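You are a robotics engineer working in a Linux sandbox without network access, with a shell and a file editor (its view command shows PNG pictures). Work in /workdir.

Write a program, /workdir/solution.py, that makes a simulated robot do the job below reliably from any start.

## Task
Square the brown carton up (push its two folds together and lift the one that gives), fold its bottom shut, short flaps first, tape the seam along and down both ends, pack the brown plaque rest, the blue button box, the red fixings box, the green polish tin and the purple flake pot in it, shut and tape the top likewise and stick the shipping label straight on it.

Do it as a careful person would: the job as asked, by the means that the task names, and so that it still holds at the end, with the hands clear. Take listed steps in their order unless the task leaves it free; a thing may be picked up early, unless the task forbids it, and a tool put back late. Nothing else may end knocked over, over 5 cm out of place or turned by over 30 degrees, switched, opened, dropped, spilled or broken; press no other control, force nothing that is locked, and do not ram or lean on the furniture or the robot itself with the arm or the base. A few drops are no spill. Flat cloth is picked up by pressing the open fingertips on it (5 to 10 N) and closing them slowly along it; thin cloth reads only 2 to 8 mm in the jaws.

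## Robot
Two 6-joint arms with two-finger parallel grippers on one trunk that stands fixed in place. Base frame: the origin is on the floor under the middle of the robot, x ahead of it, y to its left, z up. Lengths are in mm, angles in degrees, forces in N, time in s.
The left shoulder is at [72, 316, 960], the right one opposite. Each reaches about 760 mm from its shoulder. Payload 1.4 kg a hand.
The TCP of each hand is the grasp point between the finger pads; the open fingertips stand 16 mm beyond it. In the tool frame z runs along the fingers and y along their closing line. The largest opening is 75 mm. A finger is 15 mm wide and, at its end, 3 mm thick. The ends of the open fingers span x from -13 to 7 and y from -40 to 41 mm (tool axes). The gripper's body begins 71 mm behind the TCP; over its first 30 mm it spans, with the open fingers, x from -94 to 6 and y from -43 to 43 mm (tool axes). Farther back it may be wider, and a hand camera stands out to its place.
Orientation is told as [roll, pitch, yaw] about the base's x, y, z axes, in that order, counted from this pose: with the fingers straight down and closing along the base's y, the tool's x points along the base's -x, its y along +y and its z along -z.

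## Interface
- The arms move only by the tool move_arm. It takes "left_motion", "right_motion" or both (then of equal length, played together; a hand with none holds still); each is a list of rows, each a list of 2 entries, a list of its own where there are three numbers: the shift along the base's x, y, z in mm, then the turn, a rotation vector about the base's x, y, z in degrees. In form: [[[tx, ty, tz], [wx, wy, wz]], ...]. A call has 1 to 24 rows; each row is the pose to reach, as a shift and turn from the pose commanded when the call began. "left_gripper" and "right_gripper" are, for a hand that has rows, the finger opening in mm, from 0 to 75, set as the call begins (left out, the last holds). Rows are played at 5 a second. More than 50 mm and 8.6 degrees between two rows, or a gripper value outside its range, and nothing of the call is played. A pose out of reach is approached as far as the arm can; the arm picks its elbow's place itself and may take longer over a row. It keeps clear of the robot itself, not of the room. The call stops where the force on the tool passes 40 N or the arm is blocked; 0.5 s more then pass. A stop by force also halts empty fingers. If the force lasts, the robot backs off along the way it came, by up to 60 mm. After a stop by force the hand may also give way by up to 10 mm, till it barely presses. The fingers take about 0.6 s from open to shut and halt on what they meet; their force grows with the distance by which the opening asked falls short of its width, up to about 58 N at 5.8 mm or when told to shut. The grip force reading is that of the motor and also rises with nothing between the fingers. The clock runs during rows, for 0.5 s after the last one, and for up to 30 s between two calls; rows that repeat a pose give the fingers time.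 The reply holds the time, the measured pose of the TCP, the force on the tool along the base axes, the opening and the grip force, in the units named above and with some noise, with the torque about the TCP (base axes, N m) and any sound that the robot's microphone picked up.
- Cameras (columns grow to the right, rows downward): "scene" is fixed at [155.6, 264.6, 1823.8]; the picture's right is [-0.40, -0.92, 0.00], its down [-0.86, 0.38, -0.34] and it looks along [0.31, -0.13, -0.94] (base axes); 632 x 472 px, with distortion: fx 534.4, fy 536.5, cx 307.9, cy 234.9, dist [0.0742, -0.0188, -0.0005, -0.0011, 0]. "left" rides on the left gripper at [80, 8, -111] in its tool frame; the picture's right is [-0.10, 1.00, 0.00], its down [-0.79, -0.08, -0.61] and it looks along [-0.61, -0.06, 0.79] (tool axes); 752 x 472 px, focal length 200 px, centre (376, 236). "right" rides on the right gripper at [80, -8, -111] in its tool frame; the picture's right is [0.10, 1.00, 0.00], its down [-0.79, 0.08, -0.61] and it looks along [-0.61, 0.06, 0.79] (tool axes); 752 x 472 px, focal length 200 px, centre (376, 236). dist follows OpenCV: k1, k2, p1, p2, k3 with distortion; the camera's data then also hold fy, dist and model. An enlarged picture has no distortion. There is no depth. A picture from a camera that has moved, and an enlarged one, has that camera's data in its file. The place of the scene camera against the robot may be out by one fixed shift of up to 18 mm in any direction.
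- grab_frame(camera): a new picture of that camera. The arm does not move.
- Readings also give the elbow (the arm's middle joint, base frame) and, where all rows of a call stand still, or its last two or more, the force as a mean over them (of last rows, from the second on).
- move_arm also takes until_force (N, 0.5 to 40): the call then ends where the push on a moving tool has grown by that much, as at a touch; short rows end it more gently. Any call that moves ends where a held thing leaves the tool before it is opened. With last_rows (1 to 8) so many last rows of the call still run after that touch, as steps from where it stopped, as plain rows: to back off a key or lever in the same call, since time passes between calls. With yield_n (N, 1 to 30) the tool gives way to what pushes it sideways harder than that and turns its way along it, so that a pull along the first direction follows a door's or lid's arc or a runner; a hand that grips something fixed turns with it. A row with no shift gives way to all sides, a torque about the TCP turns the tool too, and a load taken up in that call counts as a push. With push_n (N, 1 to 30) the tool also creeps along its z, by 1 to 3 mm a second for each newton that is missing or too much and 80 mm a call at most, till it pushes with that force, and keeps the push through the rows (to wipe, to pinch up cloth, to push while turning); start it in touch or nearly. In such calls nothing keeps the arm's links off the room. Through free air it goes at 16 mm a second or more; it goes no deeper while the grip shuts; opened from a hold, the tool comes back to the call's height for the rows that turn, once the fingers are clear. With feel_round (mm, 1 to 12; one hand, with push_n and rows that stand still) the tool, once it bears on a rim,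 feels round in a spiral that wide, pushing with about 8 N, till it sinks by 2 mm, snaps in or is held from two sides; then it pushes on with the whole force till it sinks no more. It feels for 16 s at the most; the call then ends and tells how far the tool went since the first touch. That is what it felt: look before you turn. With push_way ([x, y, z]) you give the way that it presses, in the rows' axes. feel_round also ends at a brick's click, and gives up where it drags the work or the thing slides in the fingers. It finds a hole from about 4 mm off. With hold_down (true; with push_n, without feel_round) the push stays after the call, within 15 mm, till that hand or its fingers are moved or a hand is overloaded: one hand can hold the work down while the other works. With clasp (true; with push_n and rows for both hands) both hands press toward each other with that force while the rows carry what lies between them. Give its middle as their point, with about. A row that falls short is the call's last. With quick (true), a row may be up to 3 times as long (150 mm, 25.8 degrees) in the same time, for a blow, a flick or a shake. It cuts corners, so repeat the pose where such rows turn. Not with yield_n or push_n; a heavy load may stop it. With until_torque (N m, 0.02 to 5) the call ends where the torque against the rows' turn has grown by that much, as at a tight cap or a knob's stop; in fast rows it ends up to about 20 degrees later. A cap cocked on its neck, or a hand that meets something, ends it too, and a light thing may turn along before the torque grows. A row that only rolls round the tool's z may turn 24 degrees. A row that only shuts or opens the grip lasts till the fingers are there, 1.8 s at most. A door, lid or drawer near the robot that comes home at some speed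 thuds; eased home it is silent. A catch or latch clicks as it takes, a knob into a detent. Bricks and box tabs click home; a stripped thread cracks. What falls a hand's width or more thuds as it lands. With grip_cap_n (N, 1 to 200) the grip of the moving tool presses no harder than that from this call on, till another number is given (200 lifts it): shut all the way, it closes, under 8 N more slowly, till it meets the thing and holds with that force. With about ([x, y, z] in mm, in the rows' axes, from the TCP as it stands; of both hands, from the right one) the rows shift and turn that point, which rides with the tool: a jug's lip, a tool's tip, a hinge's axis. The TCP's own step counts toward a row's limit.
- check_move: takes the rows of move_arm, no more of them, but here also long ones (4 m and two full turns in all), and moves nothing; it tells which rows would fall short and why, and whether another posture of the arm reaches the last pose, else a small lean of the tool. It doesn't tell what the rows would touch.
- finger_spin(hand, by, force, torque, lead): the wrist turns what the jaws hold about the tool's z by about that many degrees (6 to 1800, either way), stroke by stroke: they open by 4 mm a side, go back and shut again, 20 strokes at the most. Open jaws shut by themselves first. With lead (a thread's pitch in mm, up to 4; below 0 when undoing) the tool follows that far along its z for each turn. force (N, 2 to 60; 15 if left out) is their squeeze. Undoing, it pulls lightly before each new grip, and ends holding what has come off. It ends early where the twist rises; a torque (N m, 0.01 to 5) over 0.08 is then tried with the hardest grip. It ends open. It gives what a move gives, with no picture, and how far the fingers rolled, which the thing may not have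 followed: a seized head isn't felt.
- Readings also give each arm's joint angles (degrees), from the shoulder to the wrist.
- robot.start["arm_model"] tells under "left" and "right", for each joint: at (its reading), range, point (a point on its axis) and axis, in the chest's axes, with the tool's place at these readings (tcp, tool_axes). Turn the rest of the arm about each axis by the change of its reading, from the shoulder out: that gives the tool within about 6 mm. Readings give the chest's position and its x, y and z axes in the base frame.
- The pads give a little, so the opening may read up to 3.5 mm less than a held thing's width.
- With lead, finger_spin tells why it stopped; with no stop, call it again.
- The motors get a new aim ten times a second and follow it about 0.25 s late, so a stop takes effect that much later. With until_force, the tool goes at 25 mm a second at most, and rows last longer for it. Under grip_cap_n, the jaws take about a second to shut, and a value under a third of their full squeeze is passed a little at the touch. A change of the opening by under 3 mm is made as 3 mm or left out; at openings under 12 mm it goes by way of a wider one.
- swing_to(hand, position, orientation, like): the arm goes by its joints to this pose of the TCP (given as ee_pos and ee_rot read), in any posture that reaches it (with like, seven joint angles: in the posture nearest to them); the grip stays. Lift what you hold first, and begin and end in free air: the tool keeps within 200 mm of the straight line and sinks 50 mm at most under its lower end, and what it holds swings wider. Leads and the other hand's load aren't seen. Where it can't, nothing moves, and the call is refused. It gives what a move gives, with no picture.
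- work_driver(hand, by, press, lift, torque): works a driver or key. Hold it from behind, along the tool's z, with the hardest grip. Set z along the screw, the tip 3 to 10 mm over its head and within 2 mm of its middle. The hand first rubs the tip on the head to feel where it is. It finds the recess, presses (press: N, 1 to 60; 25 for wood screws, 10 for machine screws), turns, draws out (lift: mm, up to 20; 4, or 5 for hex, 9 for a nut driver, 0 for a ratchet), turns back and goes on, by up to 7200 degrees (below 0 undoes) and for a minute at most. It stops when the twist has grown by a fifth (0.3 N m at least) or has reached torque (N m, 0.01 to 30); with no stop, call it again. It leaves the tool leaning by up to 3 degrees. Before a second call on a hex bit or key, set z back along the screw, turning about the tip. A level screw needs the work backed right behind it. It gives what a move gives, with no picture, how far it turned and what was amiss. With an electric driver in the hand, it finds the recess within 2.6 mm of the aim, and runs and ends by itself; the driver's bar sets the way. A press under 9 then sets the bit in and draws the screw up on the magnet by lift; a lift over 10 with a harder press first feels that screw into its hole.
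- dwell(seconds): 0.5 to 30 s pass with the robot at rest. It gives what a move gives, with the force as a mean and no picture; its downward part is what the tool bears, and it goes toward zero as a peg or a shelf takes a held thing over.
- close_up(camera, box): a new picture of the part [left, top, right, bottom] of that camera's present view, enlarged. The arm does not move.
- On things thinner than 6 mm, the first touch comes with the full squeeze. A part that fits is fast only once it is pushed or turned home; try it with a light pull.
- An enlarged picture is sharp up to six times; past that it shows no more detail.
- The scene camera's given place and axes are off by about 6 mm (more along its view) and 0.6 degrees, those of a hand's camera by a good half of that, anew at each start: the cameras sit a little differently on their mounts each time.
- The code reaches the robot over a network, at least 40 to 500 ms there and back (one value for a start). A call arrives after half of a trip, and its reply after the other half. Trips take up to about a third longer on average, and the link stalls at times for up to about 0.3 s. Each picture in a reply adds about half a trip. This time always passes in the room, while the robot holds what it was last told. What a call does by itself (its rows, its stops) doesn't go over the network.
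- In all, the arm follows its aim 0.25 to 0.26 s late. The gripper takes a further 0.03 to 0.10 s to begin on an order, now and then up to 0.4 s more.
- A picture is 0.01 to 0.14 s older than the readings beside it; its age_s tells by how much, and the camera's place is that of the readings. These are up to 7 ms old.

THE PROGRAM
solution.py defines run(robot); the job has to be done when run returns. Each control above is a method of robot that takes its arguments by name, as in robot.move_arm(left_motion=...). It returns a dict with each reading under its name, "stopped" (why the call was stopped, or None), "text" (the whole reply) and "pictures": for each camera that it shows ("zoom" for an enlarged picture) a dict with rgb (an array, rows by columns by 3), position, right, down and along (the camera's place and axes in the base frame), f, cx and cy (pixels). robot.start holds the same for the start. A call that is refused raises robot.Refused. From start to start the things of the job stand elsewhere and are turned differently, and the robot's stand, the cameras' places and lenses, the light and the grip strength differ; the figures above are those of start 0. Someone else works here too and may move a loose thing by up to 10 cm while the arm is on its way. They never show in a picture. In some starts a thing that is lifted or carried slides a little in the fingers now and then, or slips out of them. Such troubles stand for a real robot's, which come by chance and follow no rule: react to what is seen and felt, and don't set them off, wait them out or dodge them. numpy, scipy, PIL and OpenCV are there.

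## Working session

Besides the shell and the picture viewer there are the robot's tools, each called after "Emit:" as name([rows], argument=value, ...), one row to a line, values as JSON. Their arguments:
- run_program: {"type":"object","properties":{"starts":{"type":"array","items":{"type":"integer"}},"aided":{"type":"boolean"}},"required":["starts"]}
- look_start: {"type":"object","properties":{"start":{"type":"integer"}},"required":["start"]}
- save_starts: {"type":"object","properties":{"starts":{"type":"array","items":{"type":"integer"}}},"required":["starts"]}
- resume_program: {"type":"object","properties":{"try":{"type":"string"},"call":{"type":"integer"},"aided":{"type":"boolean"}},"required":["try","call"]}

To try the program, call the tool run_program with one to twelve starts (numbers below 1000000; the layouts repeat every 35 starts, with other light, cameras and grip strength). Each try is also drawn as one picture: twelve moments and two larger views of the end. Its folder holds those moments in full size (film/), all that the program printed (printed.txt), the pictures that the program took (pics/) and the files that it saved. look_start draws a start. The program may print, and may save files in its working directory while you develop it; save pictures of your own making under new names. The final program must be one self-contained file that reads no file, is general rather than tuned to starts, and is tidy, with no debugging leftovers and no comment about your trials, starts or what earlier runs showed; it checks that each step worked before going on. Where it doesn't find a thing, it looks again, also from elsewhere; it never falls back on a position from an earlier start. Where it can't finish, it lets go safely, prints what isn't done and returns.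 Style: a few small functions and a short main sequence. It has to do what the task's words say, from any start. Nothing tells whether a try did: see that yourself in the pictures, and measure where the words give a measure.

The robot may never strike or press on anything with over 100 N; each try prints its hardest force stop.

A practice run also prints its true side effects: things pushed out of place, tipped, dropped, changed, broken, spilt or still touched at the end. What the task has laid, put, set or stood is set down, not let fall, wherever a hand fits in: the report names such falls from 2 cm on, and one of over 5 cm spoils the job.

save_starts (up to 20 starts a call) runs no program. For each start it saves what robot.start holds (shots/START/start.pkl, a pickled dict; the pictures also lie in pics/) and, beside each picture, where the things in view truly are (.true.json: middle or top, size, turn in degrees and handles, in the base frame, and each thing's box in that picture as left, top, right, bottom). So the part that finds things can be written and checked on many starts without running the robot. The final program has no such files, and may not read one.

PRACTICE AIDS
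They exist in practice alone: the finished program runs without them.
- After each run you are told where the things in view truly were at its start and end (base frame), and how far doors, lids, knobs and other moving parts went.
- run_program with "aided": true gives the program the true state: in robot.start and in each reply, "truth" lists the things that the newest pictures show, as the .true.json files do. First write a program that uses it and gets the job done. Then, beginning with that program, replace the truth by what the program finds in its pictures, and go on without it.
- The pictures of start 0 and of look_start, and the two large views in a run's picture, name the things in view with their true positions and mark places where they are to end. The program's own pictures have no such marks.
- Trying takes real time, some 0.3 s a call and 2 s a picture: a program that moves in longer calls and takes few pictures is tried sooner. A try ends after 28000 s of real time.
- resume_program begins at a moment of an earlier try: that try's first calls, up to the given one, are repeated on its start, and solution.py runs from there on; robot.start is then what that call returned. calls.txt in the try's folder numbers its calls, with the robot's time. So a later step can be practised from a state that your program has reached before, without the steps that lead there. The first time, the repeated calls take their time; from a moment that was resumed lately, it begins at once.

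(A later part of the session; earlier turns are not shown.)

```bash
cd /workdir; cat dev/src/1_core*.py
```

```text
"""Erects, tapes, packs and labels a carton with two light arms.

Units are mm, degrees and N. Places are in the base frame, with heights counted from the table top.
"""
from collections import namedtuple
from contextlib import contextmanager, suppress
from functools import cached_property

import cv2
import numpy as np
from scipy.optimize import least_squares
from scipy.sparse import coo_matrix
from scipy.sparse.csgraph import connected_components
from scipy.spatial.transform import Rotation

X, Y, Z = np.eye(3)
ZERO = np.zeros(3)
SIDE = {"left": 1, "right": -1}
CAMERAS = ("scene", *SIDE)
DOWN = np.diag([-1.0, 1.0, -1.0])
TIP, TIP_EDGE = 16 * Z, 16 * Z + 7 * X
MOST_ROWS = 24


class Failed(Exception):
    """A step did not work."""


class Stopped(Failed):
    """An arm ran into something."""


# ---------------------------------------------------------------- geometry

def vec(*values):
    return np.array(values, float)


def unit(v):
    return v / np.linalg.norm(v, axis=-1, keepdims=True)


def cos(angle):
    return np.cos(np.radians(angle))


def sin(angle):
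    return np.sin(np.radians(angle))


def turn(rotation_vector):
    return Rotation.from_rotvec(rotation_vector, degrees=True).as_matrix()


def turn_of(matrix):
    return Rotation.from_matrix(matrix).as_rotvec(degrees=True)


def wrap(angle, period=360):
    return (angle + period / 2) % period - period / 2


class Place(namedtuple("Place", "x y yaw")):
    """Where a thing stands on the table."""

    @property
    def axes(self):
        return turn(self.yaw * Z)

    def at(self, x=0, y=0, z=0):
        return vec(self.x, self.y, 0) + self.axes @ vec(x, y, z)

    def moved(self, x=0, y=0, yaw=0):
        return Place(*self.at(x, y)[:2], self.yaw + yaw)

    def aim(self, point, axes, force=ZERO, at=TIP):
        return Aim(self.at(*point), self.axes @ axes, self.axes @ force, at)

    def near(self, other, distance, angle=180):
        return np.linalg.norm(self.at() - other.at()) <= distance and abs(wrap(self.yaw - other.yaw)) <= angle


# ---------------------------------------------------------------- arm model

WRIST_TO_TCP = vec(44, 0, 166.3)
SHOULDER, UPPER_ARM, FOREARM, WRIST, ELBOW_BEND = 20, 264, 252.25, 74, 13.765
JOINT_LOW, JOINT_HIGH = vec(-146, -86, 25, -86, 5, -116), vec(171, 116, 173, 86, 175, 116)
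JOINT_ROOM = vec(2, 2, 19, 3, 4, 3), vec(2, 2, 2, 3, 4, 3)
JOINT_STIFFNESS = vec(110, 110, 110, 17, 17, 14) * np.radians(1000)


class Aim(namedtuple("Aim", "point axes force at", defaults=(ZERO, TIP))):
    """The tool's point `at` is to be at `point` and to push there with `force`."""

    def shifted(self, shift):
        return self._replace(point=self.point + shift)


Load = namedtuple("Load", "home width weight middle", defaults=(0, ZERO))


def pointing(yaw=0, tilt=0, lean=0):
    """Tool axes: the fingers tilt from straight down toward `yaw`, and lean to the left of that."""
    return turn(yaw * Z) @ turn(lean * X) @ turn(-tilt * Y) @ DOWN


def chain(hand, q):
    """TCP, tool axes, and a point and the direction of each joint's axis."""
    s = SIDE[hand]
    out = vec(cos(q[0]), -s * sin(q[0]), 0)
    across = vec(-out[1], out[0], 0)
    pitch = q[1] + q[2] + q[3]
    links = [vec(60, 300 * s, 960), SHOULDER * out]
    for length, angle in ((UPPER_ARM, q[1]), (FOREARM, q[1] + q[2] - ELBOW_BEND), (WRIST, pitch), (0, 0)):
        links.append(length * (out * sin(angle) + Z * cos(angle)))
    points = np.cumsum(links, axis=0)
    normal, ahead = out * cos(pitch) - Z * sin(pitch), out * sin(pitch) + Z * cos(pitch)
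    z = ahead * sin(q[4]) - s * across * cos(q[4])
    y = across * sin(q[4]) + s * ahead * cos(q[4])
    c, r = cos(q[5]), -s * sin(q[5])
    tool = np.column_stack([c * normal + r * y, c * y - r * normal, z])
    return points[-1] + tool @ WRIST_TO_TCP, tool, points, np.array([-s * Z, across, across, across, -s * normal, -s * z])


def forward(hand, q):
    return chain(hand, q)[:2]


def inverse(hand, tcp, tool):
    s = SIDE[hand]
    wrist = tcp - tool @ WRIST_TO_TCP - vec(60, 300 * s, 960)
    azimuth = np.degrees(np.arctan2(wrist[1], wrist[0]))
    pitch, lean, roll = Rotation.from_matrix(turn(-azimuth * Z) @ tool).as_euler("YXZ", degrees=True)
    pitch = wrap(pitch - 150) + 150
    out, up = np.hypot(*wrist[:2]) - SHOULDER - WRIST * sin(pitch), wrist[2] - WRIST * cos(pitch)
    elbow = (out ** 2 + up ** 2 - UPPER_ARM ** 2 - FOREARM ** 2) / (2 * UPPER_ARM * FOREARM)
    elbow = np.degrees(np.arccos(np.clip(elbow, -1, 1)))
    lift = np.degrees(np.arctan2(out, up) - np.arctan2(FOREARM * sin(elbow), UPPER_ARM + FOREARM * cos(elbow)))
    elbow += ELBOW_BEND
    return vec(-s * azimuth, lift, elbow, pitch - lift - elbow, 90 - s * lean, -s * roll)


def torques(hand, q, force, at):
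    tcp, tool, points, directions = chain(hand, q)
    return (np.cross(tcp + tool @ at - points, force) * directions).sum(1)


def sag(hand, q):
    """Play and bending of the joints under the hand's weight."""
    lever = torques(hand, q, -Z, vec(-44, 0, -130))
    return vec(0, 0, 0, .2, .3, 0) * np.tanh(lever / 15) + vec(0, .3, .2, 0, 0, 0) * lever / 300


# ---------------------------------------------------------------- cameras

class View:
    """A picture with its camera's data."""
    joints, opening = None, 0

    def __init__(self, camera, picture):
        self.camera, self.rgb = camera, np.asarray(picture["rgb"], np.uint8)
        self.focal = vec(picture["f"], picture.get("fy", picture["f"]))
        self.centre = vec(picture["cx"], picture["cy"]) - .5
        self.lens = vec(*picture.get("dist", [0] * 5))
        self.size = vec(*self.rgb.shape[1::-1])
        self.eye = vec(*picture["position"])
        self.axes = Rotation.from_matrix(np.column_stack([picture[k] for k in ("right", "down", "along")])).as_matrix()

    def pixels(self, points):
        d = (points - self.eye) @ self.axes
        depth = np.maximum(d[..., 2], 1e-3)
        x, y = d[..., 0] / depth, d[..., 1] / depth
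        if self.lens.any():
            k1, k2, p1, p2, k3 = self.lens
            r = np.minimum(x * x + y * y, 1.5)
            gain = 1 + r * (k1 + r * (k2 + r * k3))
            x, y = x * gain + 2 * p1 * x * y + p2 * (r + 2 * x * x), y * gain + 2 * p2 * x * y + p1 * (r + 2 * y * y)
        return np.clip(np.stack([x, y], -1) * self.focal + self.centre, -1e4, 1e4).astype(np.float32)

    @cached_property
    def edges(self):
        """Direction (as a doubled angle) and local distinctness of edges."""
        tones = blurred(np.sqrt(np.float32(self.rgb)), 1)
        down, right = np.gradient(tones - .6 * tones.mean(2, keepdims=True), axis=(0, 1))
        energy = (right ** 2 + down ** 2).sum(2)
        field = np.dstack([(right ** 2 - down ** 2).sum(2), 2 * (right * down).sum(2)])
        return field / (blurred(energy, 3) + 4 * np.median(energy) + 1e-4)[..., None]

    def blank(self, points):
        """Greys out the part of the picture that a thing with these corners takes up."""
        self.rgb = cv2.fillConvexPoly(self.rgb.copy(), cv2.convexHull(np.int32(self.pixels(points))), (128, 128, 128))

    def shows(self, pixels):
        """Which pixels lie in the picture and are not hidden by the camera's own hand."""
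        u, v = pixels[..., 0], pixels[..., 1]
        shown = (u >= 1) & (v >= 1) & (u <= self.size[0] - 2) & (v <= self.size[1] - 2)
        if self.camera in SIDE:
            x, y = abs(u - self.centre[0]) / self.focal[0] - self.opening / 290, (v - self.centre[1]) / self.focal[1]
            shown &= (y < -.15) | (x > .17 + .7 * y) | (x < -.02) & (y < .33)
        return shown


def blurred(image, sigma):
    return cv2.GaussianBlur(image, (0, 0), max(sigma, .7))


def sample(image, pixels):
    return cv2.remap(image, pixels, None, cv2.INTER_LINEAR, borderMode=cv2.BORDER_REPLICATE)


# ---------------------------------------------------------------- the robot, with its errors taken out

class Rig:
    def __init__(self, robot):
        self.robot, self.reply, self.heard = robot, robot.start, ""
        self.table = 740 * Z
        self.errors = {"left": np.zeros(12), "right": np.zeros(12), "scene": np.zeros(6)}
        self.load = {}
        self.wide = {camera: View(camera, picture) for camera, picture in robot.start["pictures"].items()}
        self.mount = {}
        for hand in SIDE:
            tcp, tool = self.read_pose(hand)
            self.mount[hand] = tool.T @ (self.wide[hand].eye - tcp), tool.T @ self.wide[hand].axes
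        self.joints, self.sent, self.aim, self.adrift = {}, {}, {}, set()
        self.take_over()

    def call(self, control, **arguments):
        try:
            reply = getattr(self.robot, control)(**arguments)
        except self.robot.Refused as refusal:
            raise Stopped(f"{control} was refused: {refusal}")
        if "left_ee_pos" in reply:
            self.reply = reply
        self.heard += " ".join(line for line in reply.get("text", "").split("\n") if "heard" in line)
        return reply

    def listen(self):
        """The sounds since this was last asked."""
        heard, self.heard = self.heard, ""
        return heard

    def read_pose(self, hand):
        tool = Rotation.from_euler("xyz", self.reply[hand + "_ee_rot"], degrees=True).as_matrix() @ DOWN
        return vec(*self.reply[hand + "_ee_pos"]), tool

    def read_joints(self, hand):
        return np.delete(self.reply[hand + "_joint angles"], 2)

    def width(self, hand):
        return self.reply[hand + "_width"]

    def holds(self, hand):
        return hand in self.load and abs(self.width(hand) - self.load[hand].width) < 7

    def true_pose(self, hand, q):
        tcp, tool = forward(hand, q + self.errors[hand][:6] + sag(hand, q))
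        return tcp - self.table, tool

    def where(self, hand, at=TIP):
        tcp, tool = self.true_pose(hand, self.read_joints(hand))
        return tcp + tool @ at

    def span(self):
        return np.linalg.norm(self.where("left") - self.where("right"))

    def posture(self, hand, q):
        tcp, tool = self.true_pose(hand, q)
        return Aim(tcp + tool @ TIP, tool)

    def take_over(self):
        """Goes on from where the arms are."""
        for hand in SIDE:
            self.joints[hand], self.sent[hand] = self.read_joints(hand), self.read_pose(hand)
            self.aim[hand] = self.posture(hand, self.joints[hand])
            self.adrift.add(hand)

    def room(self, hand, aim):
        """How far the joints stay from their limits at this aim."""
        q = inverse(hand, aim.point + self.table - aim.axes @ aim.at, aim.axes) - self.errors[hand][:6]
        return min((q - JOINT_LOW - JOINT_ROOM[0]).min(), (JOINT_HIGH - JOINT_ROOM[1] - q).min())

    def solve(self, hand, aim):
        """The joint command for an aim. Out of reach, the tool leans and the point is kept."""
        point, offset = aim.point + self.table, self.errors[hand][:6]
        low, high = JOINT_LOW + JOINT_ROOM[0] + offset, JOINT_HIGH - JOINT_ROOM[1] + offset

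        def miss(q):
            tcp, tool = forward(hand, q)
            return np.r_[tcp + tool @ aim.at - point, .3 * turn_of(tool @ aim.axes.T)]

        q = inverse(hand, point - aim.axes @ aim.at, aim.axes)
        if (q < low).any() or (q > high).any():
            q = least_squares(miss, np.clip(q, low + 1, high - 1), bounds=(low, high), ftol=1e-4).x
        torque = torques(hand, q, aim.force, aim.at)
        if self.holds(hand):
            torque += torques(hand, q, self.load[hand].weight * Z, self.load[hand].middle)
        return np.clip(q - offset - sag(hand, q) + torque / JOINT_STIFFNESS, JOINT_LOW, JOINT_HIGH)

    def play(self, paths, grip=None, rest=0, **options):
        """Runs through lists of joint commands, of one length for both hands."""
        rows = {hand: [] for hand in paths}
        for goals in zip(*paths.values()):
            count = 1
            while True:
                leg = {hand: [forward(hand, q) for q in np.linspace(self.joints[hand], goal, count + 1)]
                       for hand, goal in zip(paths, goals)}
                longest = max(stride(a, b, 44, 8) for poses in leg.values() for a, b in zip(poses, poses[1:]))
                if longest <= 1:
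                    break
                count = int(np.ceil(count * longest))
            for hand, goal in zip(paths, goals):
                rows[hand] += leg[hand][1:]
                self.joints[hand] = goal
        rows = {hand: poses + poses[-1:] * rest for hand, poses in rows.items()}
        for first in range(0, max(map(len, rows.values())), MOST_ROWS):
            arguments = dict(options)
            for hand in rows:
                (tcp, tool), part = self.sent[hand], rows[hand][first:first + MOST_ROWS]
                arguments[hand + "_motion"] = [[(p - tcp).tolist(), turn_of(r @ tool.T).tolist()] for p, r in part]
                if grip is not None and first == 0:
                    arguments[hand + "_gripper"] = float(grip)
                self.sent[hand] = part[-1]
            self.check(self.call("move_arm", **arguments))

    def check(self, reply):
        if reply["stopped"] or "out of reach" in reply["text"] and not self.adrift:
            self.take_over()
            raise Stopped(reply["stopped"] or "a pose is out of reach")

    def move(self, left=(), right=(), step=40, **options):
        """Moves along straight lines through each hand's aims, by at most `step` a row."""
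        ways = {hand: way for hand, way in zip(SIDE, (left, right)) if way}
        paths = {hand: [] for hand in ways}
        for i in range(max(map(len, ways.values()))):
            legs = {}
            for hand, way in ways.items():
                old, new = self.aim[hand], way[min(i, len(way) - 1)]
                legs[hand] = old.shifted(old.axes @ (new.at - old.at)), new
                self.aim[hand] = new
            count = max(1, int(np.ceil(max(stride(*leg, step, 7) for leg in legs.values()))))
            for hand, leg in legs.items():
                paths[hand] += [self.solve(hand, between(*leg, (k + 1) / count)) for k in range(count)]
        self.play(paths, **options)

    def both(self, aim, stages, **options):
        """Moves both hands through aim(hand, *stage)."""
        self.move(*([aim(hand, *stage) for stage in stages] for hand in SIDE), **options)

    def swing(self, grip=None, rest=0, **aims):
        """Goes through free air by the joints."""
        self.aim.update(aims)
        self.play({hand: [self.solve(hand, aim)] for hand, aim in aims.items()}, grip, rest)
        for hand in sorted(self.adrift.intersection(aims)):
            self.settle(hand)

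    def grip(self, hand, opening, force=200):
        self.load.pop(hand, None)
        self.move(**{hand: [self.aim[hand]]}, grip=min(opening, 75), grip_cap_n=force, rest=4)

    def take(self, hand, load, force=200):
        """Shuts the fingers and tells whether they hold the load."""
        self.grip(hand, 0, force)
        self.load[hand] = load
        return self.holds(hand)

    def put_back(self, hand):
        """Sets down what the hand holds, along an arc that lays it level if its heavy end has sunk."""
        if self.holds(hand):
            home, width, _, middle = self.load[hand]
            way = [home.shifted(up * Z + share * home.axes @ middle) for up, share in ((200, .7), (110, .55), (60, .2), (25, .05), (2, 0))]
            self.swing(**{hand: way[0]})
            self.move(**{hand: way[1:]}, step=12)
            del self.load[hand]
            self.move(**{hand: [home]}, rest=1)
            self.grip(hand, width + 33)
            self.move(**{hand: [home.shifted(170 * Z)]})

    def wait(self, seconds):
        self.call("dwell", seconds=seconds)

    def shifted(self, hand, *shifts):
        return [self.aim[hand].shifted(shift)._replace(force=ZERO) for shift in shifts]

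    def settle(self, hand):
        """After a stop, makes the commanded pose known again by an absolute move on the spot."""
        self.adrift.remove(hand)
        tcp, tool = self.sent[hand] = forward(hand, self.joints[hand])
        angles = Rotation.from_matrix(tool @ DOWN).as_euler("xyz", degrees=True)
        self.check(self.call("swing_to", hand=hand, position=tcp.tolist(), orientation=angles.tolist(),
                             like=np.insert(self.joints[hand], 2, 0).tolist()))

    @contextmanager
    def backing_off(self):
        """Where an arm is stopped, both hands draw back, so that the step can be tried again."""
        try:
            yield
        except Stopped as stop:
            print(f"Backing off: {stop}")
            self.draw_back()

    def draw_back(self):
        for hand in reversed(SIDE):
            self.aim[hand] = self.posture(hand, self.read_joints(hand))
            back, up = -50 * self.aim[hand].axes[:, 2], max(200 - self.aim[hand].point[2], 100 * self.holds(hand))
            self.move(**{hand: self.shifted(hand, back, back + up * Z)})

    def camera_pose(self, camera, q, errors):
        if camera == "scene":
            return self.wide[camera].eye + errors[:3] - self.table, turn(errors[3:]) @ self.wide[camera].axes
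        tcp, tool = forward(camera, q + errors[:6] + sag(camera, q))
        eye, frame = self.mount[camera]
        return tcp + tool @ (eye + errors[6:9]) - self.table, tool @ turn(errors[9:]) @ frame

    def look(self, camera, points=None):
        """A new picture, enlarged to the part that holds these points."""
        q = self.read_joints(camera) if camera in SIDE else None
        eye, frame = self.camera_pose(camera, q, self.errors[camera])
        if points is None:
            view = View(camera, self.call("grab_frame", camera=camera)["pictures"][camera])
        else:
            wide, d = self.wide[camera], (points - eye) @ frame
            pixels = np.clip(d[:, :2] / np.maximum(d[:, 2:], 1) * wide.focal + wide.centre, 0, wide.size)
            half = wide.size * np.clip((np.ptp(pixels, axis=0) / wide.size).max(), 1 / 6, .98) / 2
            middle = np.clip((pixels.min(0) + pixels.max(0)) / 2, half, wide.size - half)
            box = np.r_[middle - half, middle + half].astype(int).tolist()
            view = View(camera, self.call("close_up", camera=camera, box=box)["pictures"]["zoom"])
        view.eye, view.axes, view.joints, view.opening = eye, frame, q, self.reply.get(camera + "_width", 0)
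        return view


def stride(a, b, distance, angle):
    return max(np.linalg.norm(b[0] - a[0]) / distance, np.linalg.norm(turn_of(b[1] @ a[1].T)) / angle)


def between(a, b, share):
    return Aim(a.point + share * (b.point - a.point), turn(share * turn_of(b.axes @ a.axes.T)) @ a.axes,
               a.force + share * (b.force - a.force), b.at)
```

```bash
cd /workdir; ls runs/079_start51 runs/079_start51/pics | tail -30; grep -n -E '^ *38[0-9]' runs/079_start51/calls.txt | cut -c1-400; for s in 35 36 38 40 42 46 47 49 52 53 54; do grep -h 'take_label:136[01]' runs/079_start$s/log.txt; done; ./G 079_start51 55 70 200
```

```text
377_zoom.json
377_zoom.png
378_zoom.json
378_zoom.png
379_zoom.json
379_zoom.png
389_zoom.json
389_zoom.png
390_zoom.json
390_zoom.png
392_zoom.json
392_zoom.png
394_zoom.json
394_zoom.png
397_right.json
397_right.png
400_right.json
400_right.png
402_right.json
402_right.png
422_zoom.json
422_zoom.png
423_zoom.json
423_zoom.png
424_zoom.json
424_zoom.png
425_zoom.json
425_zoom.png
428_zoom.json
428_zoom.png
380:380 940.2 s move_arm
381:381 940.6 s close_up
382:382 943.2 s move_arm
383:383 945.2 s move_arm
384:384 946.7 s move_arm
385:385 948.7 s move_arm
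386:386 950.3 s move_arm
387:387 954.8 s move_arm
388:388 955.9 s swing_to
389:389 957.0 s swing_to
    . 402 t844 take_label:1360 r [ 429 -404   93] e[-1  2 -1] F[-1  0  2] w36
    . 403 t846 take_label:1361 r [ 434 -404  103] e[4 2 9] F[-3  0  4] w0
    . 357 t744 take_label:1360 r [ 391 -531   96] e[-2  2  2] F[-1  1  2] w36
    . 358 t746 take_label:1361 r [ 395 -531  102] e[2 2 8] F[-3  2  6] w0
    . 357 t840 take_label:1360 r [ 253 -509   96] e[0 4 2] F[ 0 -2 -1] w36
    . 358 t842 take_label:1361 r [ 256 -511  102] e[3 3 8] F[-3 -1  4] w0
    . 358 t808 take_label:1360 r [ 265 -490   94] e[1 3 0] F[-1 -3 -2] w36
    . 359 t810 take_label:1361 r [ 268 -491  101] e[4 3 7] F[-2 -2  4] w0
    . 385 t838 take_label:1360 r [ 388 -417   96] e[-1  3  2] F[-1  1  0] w36
    . 386 t840 take_label:1361 r [ 392 -419  103] e[4 2 9] F[-2 -1  3] w0
    . 378 t785 take_label:1360 r [ 520 -454   96] e[-1  1  2] F[-3  2  2] w36
    . 379 t787 take_label:1361 r [ 523 -454  102] e[3 1 8] F[-4  1  4] w0
    . 382 t817 take_label:1360 r [ 376 -509   94] e[-1  4  0] F[-2  2  1] w36
    . 383 t819 take_label:1361 r [ 380 -510  102] e[3 2 8] F[-1 -2  5] w0
    . 412 t942 take_label:1360 r [ 286 -538   94] e[0 3 0] F[0 1 1] w36
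    . 413 t944 take_label:1361 r [ 290 -539  101] e[4 1 7] F[-6  2  7] w0
    . 366 t799 take_label:1360 r [ 401 -463   93] e[-2  4 -1] F[-1  1  2] w36
    . 367 t801 take_label:1361 r [ 406 -464  102] e[3 3 8] F[-7 -1  8] w0
    . 385 t792 take_label:1360 r [ 350 -403   92] e[-2  3 -2] F[-1  1  2] w36
    . 386 t794 take_label:1361 r [ 357 -406  104] e[ 5  0 10] F[-6 -1  6] w0
    . 374 t827 take_label:1360 r [ 282 -532   95] e[0 1 1] F[-1  1  2] w36
    . 375 t829 take_label:1361 r [ 285 -533  101] e[3 0 7] F[ 0 -1  3] w0
 . 55 t117 stand_back:577 l [331 282 367] e[1 1 -3] F[-1 -1 -2] w0 r [332 -262 369] e[2 -2 -1] F[1 0 0] w0
SEE 58 t117 carton 2 [362.3 129. -1.5] off [12.3 -3.5 -1.5] s1.07 cpu1
 . 59 t123 prise:882 l [361 261 35] e[-4 -1 4] F[1 0 1] w0 r [350 -177 34] e[-5 0 4] F[0 -1 2] w0
 . 60 t125 prise:883 l [363 260 0] e[-3 -2 7] F[0 5 14] w0 r [352 -177 -1] e[-3 0 7] F[-1 -1 17] w0
 NOTE 61 ['stopped in row 6 (left hand): the force on the tool passed its limit at 40 N (the readings are from after the stop); the commanded pose is now the measured one']
 . 61 t127 prise:885 l [362 252 3] e[-3 1 3] F[-1 1 1] w0 r [357 -163 2] e[2 3 -1] F[1 -1 1] w0
Backing off: stopped in row 6 (left hand): the force on the tool passed its limit at 40 N (the readings are from after the stop); the commanded pose is now the measured one
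 . 62 t130 draw_back:405 r [364 -158 246] e[8 5 -4] F[0 0 0] w0
 . 63 t132 draw_back:405 l [370 276 238] e[6 1 -7] F[1 0 0] w0
 . 64 t135 stand_back:577 l [328 283 366] e[-2 3 -4] F[0 0 0] w0 r [330 -256 369] e[0 3 -1] F[2 1 2] w0
SEE 69 t137 carton 2 [360.1 125.6 -0.8] off [-2.3 -3.5 0.7] s1.10 cpu5
 . 70 t147 prise:882 l [357 258 34] e[-4 -1 3] F[0 1 1] w0 r [352 -181 33] e[-4 -1 3] F[0 0 1] w0
```

```bash
cd /workdir; cat dev/src/4_steps*.py
```

```text
# ---------------------------------------------------------------- the bench

class Bench:
    """Where the things of the job were last seen, and where the carton is worked on."""

    def __init__(self, rig):
        views = survey(rig)
        points = adjust(rig, views)

        def find(faces, guess, reach, twist):
            for view in views:
                view.eye, view.axes = rig.camera_pose(view.camera, view.joints, rig.errors[view.camera])
            return fit([overhead(views, faces[0][0][0, 2])], faces, guess, reach, twist)[0]

        self.carton = find(FLAT_CARTON, Place(450, 0, 0), 200, 40)
        x, y, z = ((points - self.carton.at()) @ self.carton.axes).T
        rig.table = rig.table + (np.median(z[(abs(x) < 130) & (abs(y) < 200)]) - 13.5) * Z
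        self.board = find(PACKING_BOARD, Place(470, -380, 0), 200, 20)
        self.gun = find(GUN, self.board, 200, 40)
        self.label = find(label_shape(LABEL_HEIGHT), self.board, 150, 15)
        self.items = {item: find(item.shape(), Place(480, 400, 0), 320, item.twist) for item in ITEMS}
        self.order = find(ORDER_BOARD, Place(*np.mean(list(self.items.values()), 0)[:2], self.items[ITEMS[0]].yaw), 40, 5)
        x, y, z = points.T
        self.plan(find(TABLE_EDGE, Place(300, 0, 0), 140, 6).x, np.percentile(np.r_[x[(x > 540) & (abs(y + 30) < 110) & (z > 40)], 900], 5))

    def plan(self, table_edge, free_to):
        edge = max(self.board.at(-170, 140)[1], self.board.at(170, 140)[1], self.gun.at(39, 10)[1] + 52)
        goods = np.concatenate([rim(item.shape(), place) for item, place in self.items.items()])
        self.obstacles = np.r_[goods, rim(ORDER_BOARD, self.order), rim(PACKING_BOARD, self.board), rim(GUN, self.gun),
                               rim(TABLE_EDGE, Place(free_to - 15, 0, 0))]
        self.spot = Place(max(table_edge + 100, 415), max(edge + 220, min(goods[:, 1].min() - 240, 0)), 0)
        self.taping = Place(max(np.clip(free_to - 190, 425, 445), table_edge + 70), max(edge + 120, -45), -81)
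        self.packing = self.spot._replace(x=min(self.spot.x, self.taping.x - 10))
        self.turning = self.spot._replace(y=max(self.spot.y, edge + 258))
        self.flat = max((Place(x, y, 0) for x in np.arange(max(table_edge + 60, 290), 530, 10)
                         for y in edge + np.arange(200, 270, 3)), key=self.ease_of_opening)

    def ease_of_opening(self, flat):
        """Room for the flat carton and for a finger beside each fold, less a little for lying off the spot."""
        x, y, z = ((self.obstacles - flat.at()) @ flat.axes).T
        carton = np.maximum(abs(x) - 130, abs(y) - 200)
        fingers = np.max([abs(y) - np.where(y > 0, 214 + z, 220 + .3 * z), -12 - x, x - 8 - z], axis=0)
        return min(carton.min(), fingers.min(), 14) - abs(vec(*flat) - self.spot) @ (.08, .02, .5)


def see_carton(rig, bench, shapes, guess=None):
    guess = guess or bench.carton
    stand_back(rig, bench.spot.y)
    state, bench.carton = locate(rig, "carton", shapes, guess)
    return state


# ---------------------------------------------------------------- squaring up

def finger(hand, lean, yaw=0):
    """Fingers that lean in from the hand's own side."""
    return pointing(yaw, 0, -SIDE[hand] * lean)


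def drag_flat(rig, start, goal):
    def press(hand, place, height, force=0):
        return place.aim((0, 130 * SIDE[hand], height), place.axes.T @ DOWN, -force * Z)

    rig.both(press, [(start, 130), (start, 25)], grip=0)
    beyond = Place(*(goal.at() + 8 * unit(goal.at() - start.at()))[:2], goal.yaw)
    rig.both(press, [(start, 10, 5)] * 3 + [(beyond, 10, 5), (goal, 16)], step=10)
    rig.both(press, [(goal, 130)])


def left_fold(base, shear, force=0):
    y, z = np.interp(shear, (45, 75, 110), (122, 117, 135)), np.interp(shear, (45, 75), (1, 30))
    return base.aim((0, y, z), finger("left", np.interp(shear, (70, 110), (28, 50))), -force * Y)


def prise(rig, base):
    """Pushes the two folds together and lifts the right one as it gives. `base` is the wall on the table."""
    def at_fold(hand, shear, force=0, away=0, up=0):
        along, out = vec(0, -cos(shear), sin(shear)), vec(0, -sin(shear), -cos(shear))
        fold, share = WIDTH * along - LENGTH / 2 * Y, np.interp(shear, (30, 90), (0, 1))
        point = fold + (1 - share) * vec(0, -5, -6) + share * (6 * out - 16 * along + 3 * Z)
        aim = base.aim(point, finger("right", np.interp(shear, (20, 90), (0, 15))), force * unit(122 * Y - fold))
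        aim = aim if hand == "right" else left_fold(base, min(shear, 52), force)
        return aim.shifted(vec(0, SIDE[hand] * away, felt_table[hand] + up))

    felt_table = dict.fromkeys(SIDE, 0)
    rig.both(at_fold, [(2, 0, 11, 120), (2, 0, 11, 30)], grip=0)
    rig.both(at_fold, [(2, 0, 11, -8)], step=8, rest=1)
    felt_table = {hand: min(rig.where(hand)[2] - 1, 5) for hand in SIDE}
    rig.both(at_fold, [(2, 0, 11), *np.linspace((2, 0), (3.5, 10), 5)], step=12)
    if rig.span() < 385:
        raise Stopped("a finger has missed its fold")
    rig.both(at_fold, [*np.linspace((4, 13), (6, 24), 5), (8, 25)], step=12)
    rig.both(at_fold, [(12, 22), (20, 14), (30, 9), (45, 6), (60, 5), (75, 4)], step=20)
    rig.both(at_fold, [(60,), (45,), (30,), (20,), (15, 0, 15, 10), (15, 0, 15, 110)])


def overbend(rig, base, shear, goal, seconds):
    """Takes the raised fold between two fingers and bends the walls well past square, so that they spring back to it."""
    def top_fold(place, angle, push=0, press=0, away=0):
        y = np.interp(angle, (60, 90, 110), (42, 31, 24)) - LENGTH / 2 - WIDTH * cos(angle)
        return place.aim((0, y - away, WIDTH * sin(angle) + 7 + away), finger("right", np.interp(angle, (110, 150), (30, 0))),
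                         push * Y - press * Z, TIP + 20 * Y)

    stop, start = left_fold(base, shear), top_fold(base, shear)
    rig.grip("right", 40)
    rig.move([stop.shifted(vec(0, y, z)) for y, z in ((40, 150), (12, 10), (0, 0))],
             [start.shifted(vec(0, -y, z)) for y, z in ((70, 70), (22, 25), (18, 0), (0, 0))])
    stages = [(base, angle) for angle in (45, 60, 75) if angle > shear] + [(goal, angle) for angle in (90, 100, 110)]
    rig.move([left_fold(place, angle, 3) for place, angle in stages],
             [top_fold(place, angle, 3, np.interp(angle, (90, 110), (3, 10))) for place, angle in stages], step=25)
    rig.move(rig.shifted("left", vec(0, 40, 20), vec(0, 90, 60), vec(0, 170, 130)), [top_fold(goal, 115, 0, 8)])
    rig.move(right=[top_fold(goal, 125, 0, 4), top_fold(goal, 135, 0, 4)], step=8)
    rig.wait(seconds)
    rig.move(right=[top_fold(goal, angle, away=away) for angle, away in ((120, 0), (110, 0), (100, 0), (90, 8), (80, 15), (75, 50))],
             step=20)


SHEARS = {shear: lying(standing(FLAP, shear=shear), FLAP + DEPTH / 2, shear) for shear in range(10, 110, 8)}
SHEARS[2] = [(corners - WIDTH / 2 * Y, None) for corners, _ in FLAT_CARTON]


def square_up(rig, bench):
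    guess, most = bench.carton.moved(y=WIDTH / 2), 2
    for attempt in range(10):
        shear = see_carton(rig, bench, {shear: faces for shear, faces in SHEARS.items() if shear <= most}, guess)
        guess, flat = bench.carton, bench.carton.moved(y=-WIDTH / 2)
        if shear > 80:
            return
        with rig.backing_off():
            if shear > 10:
                guess, most = bench.spot._replace(x=np.clip(bench.spot.x, flat.x - 40, flat.x + 40)), 110
                overbend(rig, bench.carton, shear, guess, 5 if shear < 50 else 12)
            elif bench.ease_of_opening(flat) > bench.ease_of_opening(bench.flat) - 3 - 3 * attempt:
                most = 42
                prise(rig, bench.carton)
            else:
                guess = bench.flat.moved(y=WIDTH / 2)
                drag_flat(rig, flat, bench.flat)
    raise Failed("the carton does not stay square")


# ---------------------------------------------------------------- moving the carton

BOTTOM_UP, UPRIGHT = FLAP, 2


def tip_forward(rig, start, hold, goal, set_down):
    """Clasps the short walls at `hold` (x, z), gives the carton a quarter turn and stands it on the goal."""
    def clasp(hand, place, point, pitch, force=8, away=0, spread=60):
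        s = SIDE[hand]
        return place.aim((point[0], s * (LENGTH / 2 + CARD + away), point[1]), pointing(90 * s, -spread, s * pitch),
                         -s * force * Y, TIP_EDGE)

    # A low hold leaves the last degrees to the table, so that the hands stay above what lies beside the carton.
    short = np.interp(set_down[1], (100, 130), (18, 0))
    touch = set_down + (hold[1] * (cos(short) - 1) - set_down[1] * sin(short), hold[1] * sin(short))
    last = 22 - short
    rig.grip("left", 52)
    rig.grip("right", 0)
    rig.both(clasp, [(start, (hold[0], 205), -50, 0, 60, 40), (start, hold + (0, 8), -68, 0, 20, 40)])
    rig.both(clasp, [(start, hold, -68, 0), (start, hold, -68)], step=15, rest=2)
    rig.both(clasp, [(start, hold + (0, 40), -68), (goal, (0, 205), -53), (goal, (touch[0], 205), -23),
                     (goal, touch + (0, 30), last)], step=25)
    rig.both(clasp, [(goal, touch, last), (goal, set_down, last, 5, 0, 60 - short / 2)], step=10, rest=2)
    rig.both(clasp, [(goal, set_down, last, 0, 0, 60 - short / 2), (goal, set_down + (0, 10), last, 0, 10, 35)], step=15)
    rig.both(clasp, [(goal, set_down + (0, 80), 10, 0, 55, 45)])


def slide(rig, floor, half, way):
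    """Pinches two opposite walls, `half` from the middle, and leads the carton along the way."""
    def pinch(hand, place, force=0, away=0, up=0):
        s = SIDE[hand]
        aim = place.aim((0, s * (half + CARD + away), max(92, floor + 35) + up), DOWN, -s * force * Y)
        return aim._replace(axes=finger(hand, 55 - up / 4, .8 * place.yaw + 10 * s))

    rig.both(pinch, [(way[0], 0, 50, 60), (way[0], 0, 20)], grip=0)
    rig.both(pinch, [(way[0],)] + [(place, 5) for place in way] + [(way[-1],)], step=18)
    rig.both(pinch, [(way[-1], 0, 20), (way[-1], 0, 50, 60)])


def bring(rig, bench, floor, faces, goal):
    """Slides and turns the standing carton to the goal, an eighth of a turn at a time."""
    for _ in range(7):
        start = bench.carton
        if start.near(goal, 12, 3.5):
            return
        error = goal.yaw - start.yaw
        first = wrap(start.yaw + 8 * np.sign(error), 90) - 8 * np.sign(error)
        last = np.clip(first + error, -45, 45)
        pivot = bench.packing if abs(error) > 10 else start
        end = goal if last == first + error else pivot
        way = [start._replace(yaw=first)] + [Place(*p) for p in np.linspace((start.x, pivot.y, first), (*pivot[:2], last), 5)]
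        with rig.backing_off():
            slide(rig, floor, (LENGTH if abs(wrap(start.yaw - first, 180)) < 45 else WIDTH) / 2, way + [end._replace(yaw=last)])
        see_carton(rig, bench, {0: faces}, end._replace(yaw=start.yaw + last - first))
    raise Failed("the carton cannot be slid into place")


def turn_over(rig, bench, before, after, hold, set_down):
    for _ in range(3):
        with rig.backing_off():
            tip_forward(rig, bench.carton, vec(*hold), bench.turning, vec(*set_down))
        if see_carton(rig, bench, {False: before, True: after}, bench.turning):
            return
    raise Failed("the carton cannot be turned over")


def stand_bottom_up(rig, bench):
    turn_over(rig, bench, SHEARS[90], standing(BOTTOM_UP), (0, 138), (50, 136))


def stand_upright(rig, bench):
    on_its_side = lying(standing(UPRIGHT), UPRIGHT + DEPTH / 2)
    bring(rig, bench, BOTTOM_UP, taped(BOTTOM_UP), bench.turning)
    turn_over(rig, bench, taped(BOTTOM_UP), on_its_side, (-15, 143), (8, 103))
    turn_over(rig, bench, on_its_side, standing(UPRIGHT), (-40, 138), (50, 95))


# ---------------------------------------------------------------- flaps and tape

def at_flap(hand, place, hinge, axes, angle, force, away, radius):
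    inward = -SIDE[hand] * Y
    along, out = inward * sin(angle) + Z * cos(angle), Z * sin(angle) - inward * cos(angle)
    point = hinge[1] * Z - hinge[0] * inward + radius * along + (CARD + away) * out
    return place._replace(yaw=wrap(place.yaw, 90)).aim(point, axes, -force * out, TIP_EDGE)


def fold_short_flaps(rig, bench, floor):
    """Bends both short flaps far in, so that they spring back to about level."""
    def flap(hand, angle, force=0, away=0):
        axes = pointing(-90 * SIDE[hand], np.interp(angle, (0, 90, 135, 160), (60, 45, 30, 10)))
        return at_flap(hand, bench.carton, (LENGTH / 2, floor + DEPTH), axes, angle, force, away, 57)

    for _ in range(3):
        with rig.backing_off():
            rig.both(flap, [(-20, 0, 50), (-20, 0, 10)], grip=0)
            rig.both(flap, [(0,), (22, 2), (45, 3), (68, 3), (90, 3), (110, 3), (130, 3), (150, 3)], step=20)
            rig.wait(22)
            rig.both(flap, [(110,), (85,), (70, 0, 30), (30, 0, 70)])
        if see_carton(rig, bench, {angle: standing(floor, (angle, 0)) for angle in (0, 50, 72, 79, 82, 85, 88)}) > 75:
            return
    raise Failed("the short flaps do not stay folded")


def holding(seam, top, y=-8, up=0, force=11, against=0):
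    return seam.aim((-10, y, top + 2 + up), finger("left", 58, 5), vec(against, 0, -force))


def fold_long_flaps(rig, bench, floor):
    """Shuts both long flaps and leaves the left finger on the seam."""
    def flap(hand, angle, force=0, away=0):
        return at_flap(hand, bench.carton, (WIDTH / 2, floor + DEPTH + 2), finger(hand, 58, 12 * SIDE[hand]), angle, force, away, 57)

    seam, top = bench.carton.moved(yaw=90), floor + DEPTH + 4
    rig.both(flap, [(0, 0, 60), (0, 0, 15)], grip=0)
    rig.both(flap, [(0,), (22, 3)], step=20)
    for force in range(9, 26, 4):
        rig.both(flap, [(28, force)], rest=6)
        if rig.span() < 113:
            break
    else:
        raise Stopped("the long flaps jam on the short ones")
    rig.both(flap, [(50, 4), (68, 3), (90, 6)], step=20)
    rig.wait(8)
    rig.move([holding(seam, top, 25, 8, 0), holding(seam, top, -8, 8, 0), holding(seam, top)], step=12)
    rig.move(right=rig.shifted("right", vec(0, -15, 30), vec(0, -80, 70)) + [watching("right", seam.y)], rest=1)


GUN_GRIP, GUN_HAND = vec(-55, -18, 0), pointing(0, 14)
GUN_MIDDLE, ROLLER = (vec((35, -5, 0), (142, -47, 0)) - GUN_GRIP) @ GUN_HAND


def at_gun(place, up=0):
    return place.aim(GUN_GRIP + (GUN_HEIGHT + up) * Z, GUN_HAND, at=ZERO)


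def handle_edges(rig):
    """The edges in that part of the right hand's picture where the gripped handle is."""
    return rig.look("right").edges[12:138, 312:488]


def grip_gun(rig, bench, guess):
    """Grips the gun where it lies, on its board or on the table."""
    def level(place):
        return 0 if lies_in(place.moved(39, 10), bench.board, 340, 280) else -BOARD

    def shape_at(place):
        return [(corners + level(place) * Z, colour) for corners, colour in GUN]

    for _ in range(3):
        found = guess = home_in(rig, "right", 55, "tape gun", shape_at, lambda place: at_gun(place, 170), guess, twist=30)
        rig.move(right=[at_gun(found, 65)], rest=1)
        if still_there(rig, "right", shape_at(found), found):
            break
    rig.move(right=[at_gun(found, level(found))], step=20, rest=1)
    if not rig.take("right", Load(at_gun(bench.gun), 22, 3.2, GUN_MIDDLE)):
        raise Stopped("the fingers have missed the tape gun")


def lift_gun(rig):
    rig.move(right=rig.shifted("right", 10 * Z, 200 * Z), step=30, rest=2)


def at_roller(place, x, z, slope, force=ZERO):
    return place.aim((x, 0, z), turn(90 * X) @ turn(-slope * Z) @ GUN_HAND, force, ROLLER)


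def beside(seam, top):
    return at_roller(seam.moved(0, -170, -20), 110, top + 45, 48)


def take_gun(rig, bench, ready):
    """Brings the gun to the ready pose. If it swivels in the fingers, it is laid down and taken anew."""
    def sits_firmly():
        return cv2.matchTemplate(handle_edges(rig), seated, cv2.TM_CCORR).max() > .38 * (seated ** 2).sum()

    for _ in range(5):
        grip_gun(rig, bench, bench.gun)
        seated = handle_edges(rig)[3:-3, 3:-3]
        lift_gun(rig)
        if sits_firmly():
            rig.swing(right=ready)
            if sits_firmly():
                return
        rig.put_back("right")
    raise Failed("the tape gun does not sit firmly in the fingers")


def lay_gun_down(rig, bench):
    """Lays the gun in its place. If it has slipped out, it is looked for and picked up first."""
    for _ in range(5):
        with rig.backing_off():
            if "right" in rig.load and not rig.holds("right"):
                rig.swing(grip=55, rest=2, left=watching("left"), right=bench.gun.aim((-110, 0, 370), pointing(0, 25)))
                grip_gun(rig, bench, locate(rig, "tape gun", {"at rest": GUN}, bench.gun, ["scene", "right"], 220, 90)[1])
                lift_gun(rig)
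            rig.put_back("right")
            return
    raise Failed("the tape gun cannot be laid back")


def run_tape(rig, seam, top):
    """Rolls a strip up the far wall, along the seam and down the near wall. Tells whether it sounded whole."""
    def roller(x, z, *more):
        droop = np.interp(x, (-140, 100), (top / 22, 0))
        return at_roller(seam.moved(y=-droop), x, top + z, *more)

    def roll(held_at, stages, step):
        rig.move([holding(seam, top, held_at, against=-stage[3][0] if stage[3:] else 0) for stage in stages],
                 [roller(*stage) for stage in stages], step=step)
        if np.linalg.norm(rig.where("right", ROLLER) - rig.aim["right"].point) > 35:
            raise Stopped("the tape gun has caught on the carton")

    wall, edge = LENGTH / 2 + 15, LENGTH / 2 - 8
    rig.move(right=[roller(wall + 20, 40, 60)])
    roll(-8, [(wall + 17, -58, 82)], 15)
    rig.listen()
    roll(-8, [(wall, -58, 82, -7 * X)] * 3 + [(wall, 0, 77, -7 * X)], 5)
    began = rig.listen().endswith("rip")
    roll(-8, [(wall + 3, 0, 75), (wall + 3, 24, 62), (102, 24, 55), (96, 12, 55, -7 * Z), (50, 12, 52, -8 * Z)], 9)
    rig.move([holding(seam, top, y, 25, 0) for y in (-3, 50)] + [holding(seam, top, 50)], step=15)
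    roll(50, [(40, 12, 52, -9 * Z), (-edge, 12, 45, -9 * Z), (-edge, 18, 45), (-wall - 5, 18, 40), (-wall - 5, -14, 36)], 10)
    roll(50, [(-wall, -14, 36, 9 * X), (-wall, -30, 36, 9 * X)], 5)
    whole = began and "snap" not in rig.listen()
    roll(50, [(-wall, -60, 35, 9 * X), (-wall, -60, 49, 8 * X), (-wall, -60, 60, 8 * X)], 5)
    roll(50, [(-wall - 22, -60, 60), (-wall - 22, 30, 55)], 15)
    rig.move(right=[roller(-80, 45, 50), beside(seam, top)])
    rig.move(rig.shifted("left", vec(0, 10, 40), vec(0, 100, 80)))
    return whole


def is_taped(rig, seam, top):
    """Whether tape, warmer in colour than the card, lies on both sides of the whole seam and down the near wall."""
    middles = [seam.at(x, 0, top) for x in range(-110, 111, 10)] + [seam.at(-LENGTH / 2 - CARD, 0, top - z) for z in (14, 24, 34)]
    points = np.array(middles)[:, None] + np.r_[-12:-3, 4:13, -60:-51, 52:61][:, None] * seam.axes[:, 1]
    view = rig.look("right", points.reshape(-1, 3))
    rgb = sample(view.rgb, view.pixels(points)) + 1.0
    warmth = np.log(rgb[..., 0] / rgb[..., 2]).reshape(len(points), 4, -1).mean(2)
    return (warmth[:, :2].min(1) - warmth[:, 2:].mean(1)).min() > .06


def shut_and_tape(rig, bench, floor):
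    fold_short_flaps(rig, bench, floor)
    held = {angle: standing(floor, (90 if angle else 86, angle)) for angle in (0, 50, 90)}
    free = {**held, 78: standing(floor, (90, 78)), 90: taped(floor)}
    fold, top = 0, floor + DEPTH + 4
    for _ in range(6):
        bring(rig, bench, floor, free[fold], bench.taping)
        whole = False
        with rig.backing_off():
            fold_long_flaps(rig, bench, floor)
            fold, bench.carton = locate(rig, "carton", held if fold < 78 else {90: free[90]}, bench.carton, ["scene", "right"])
            if fold != 90:
                raise Stopped("a long flap has sprung up")
            seam = bench.carton.moved(yaw=90)
            take_gun(rig, bench, beside(seam, top))
            whole = run_tape(rig, seam, top)
        lay_gun_down(rig, bench)
        fold = see_carton(rig, bench, {90: free[90]} if whole else free)
        if whole and is_taped(rig, bench.carton.moved(yaw=90), top):
            return
    raise Failed("no whole strip of tape stays on the seam")


def shut_bottom(rig, bench):
    bring(rig, bench, BOTTOM_UP, standing(BOTTOM_UP), bench.spot)
    shut_and_tape(rig, bench, BOTTOM_UP)


def shut_top(rig, bench):
    bring(rig, bench, UPRIGHT, SPREAD[-40], bench.packing)
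    shut_and_tape(rig, bench, UPRIGHT)
```

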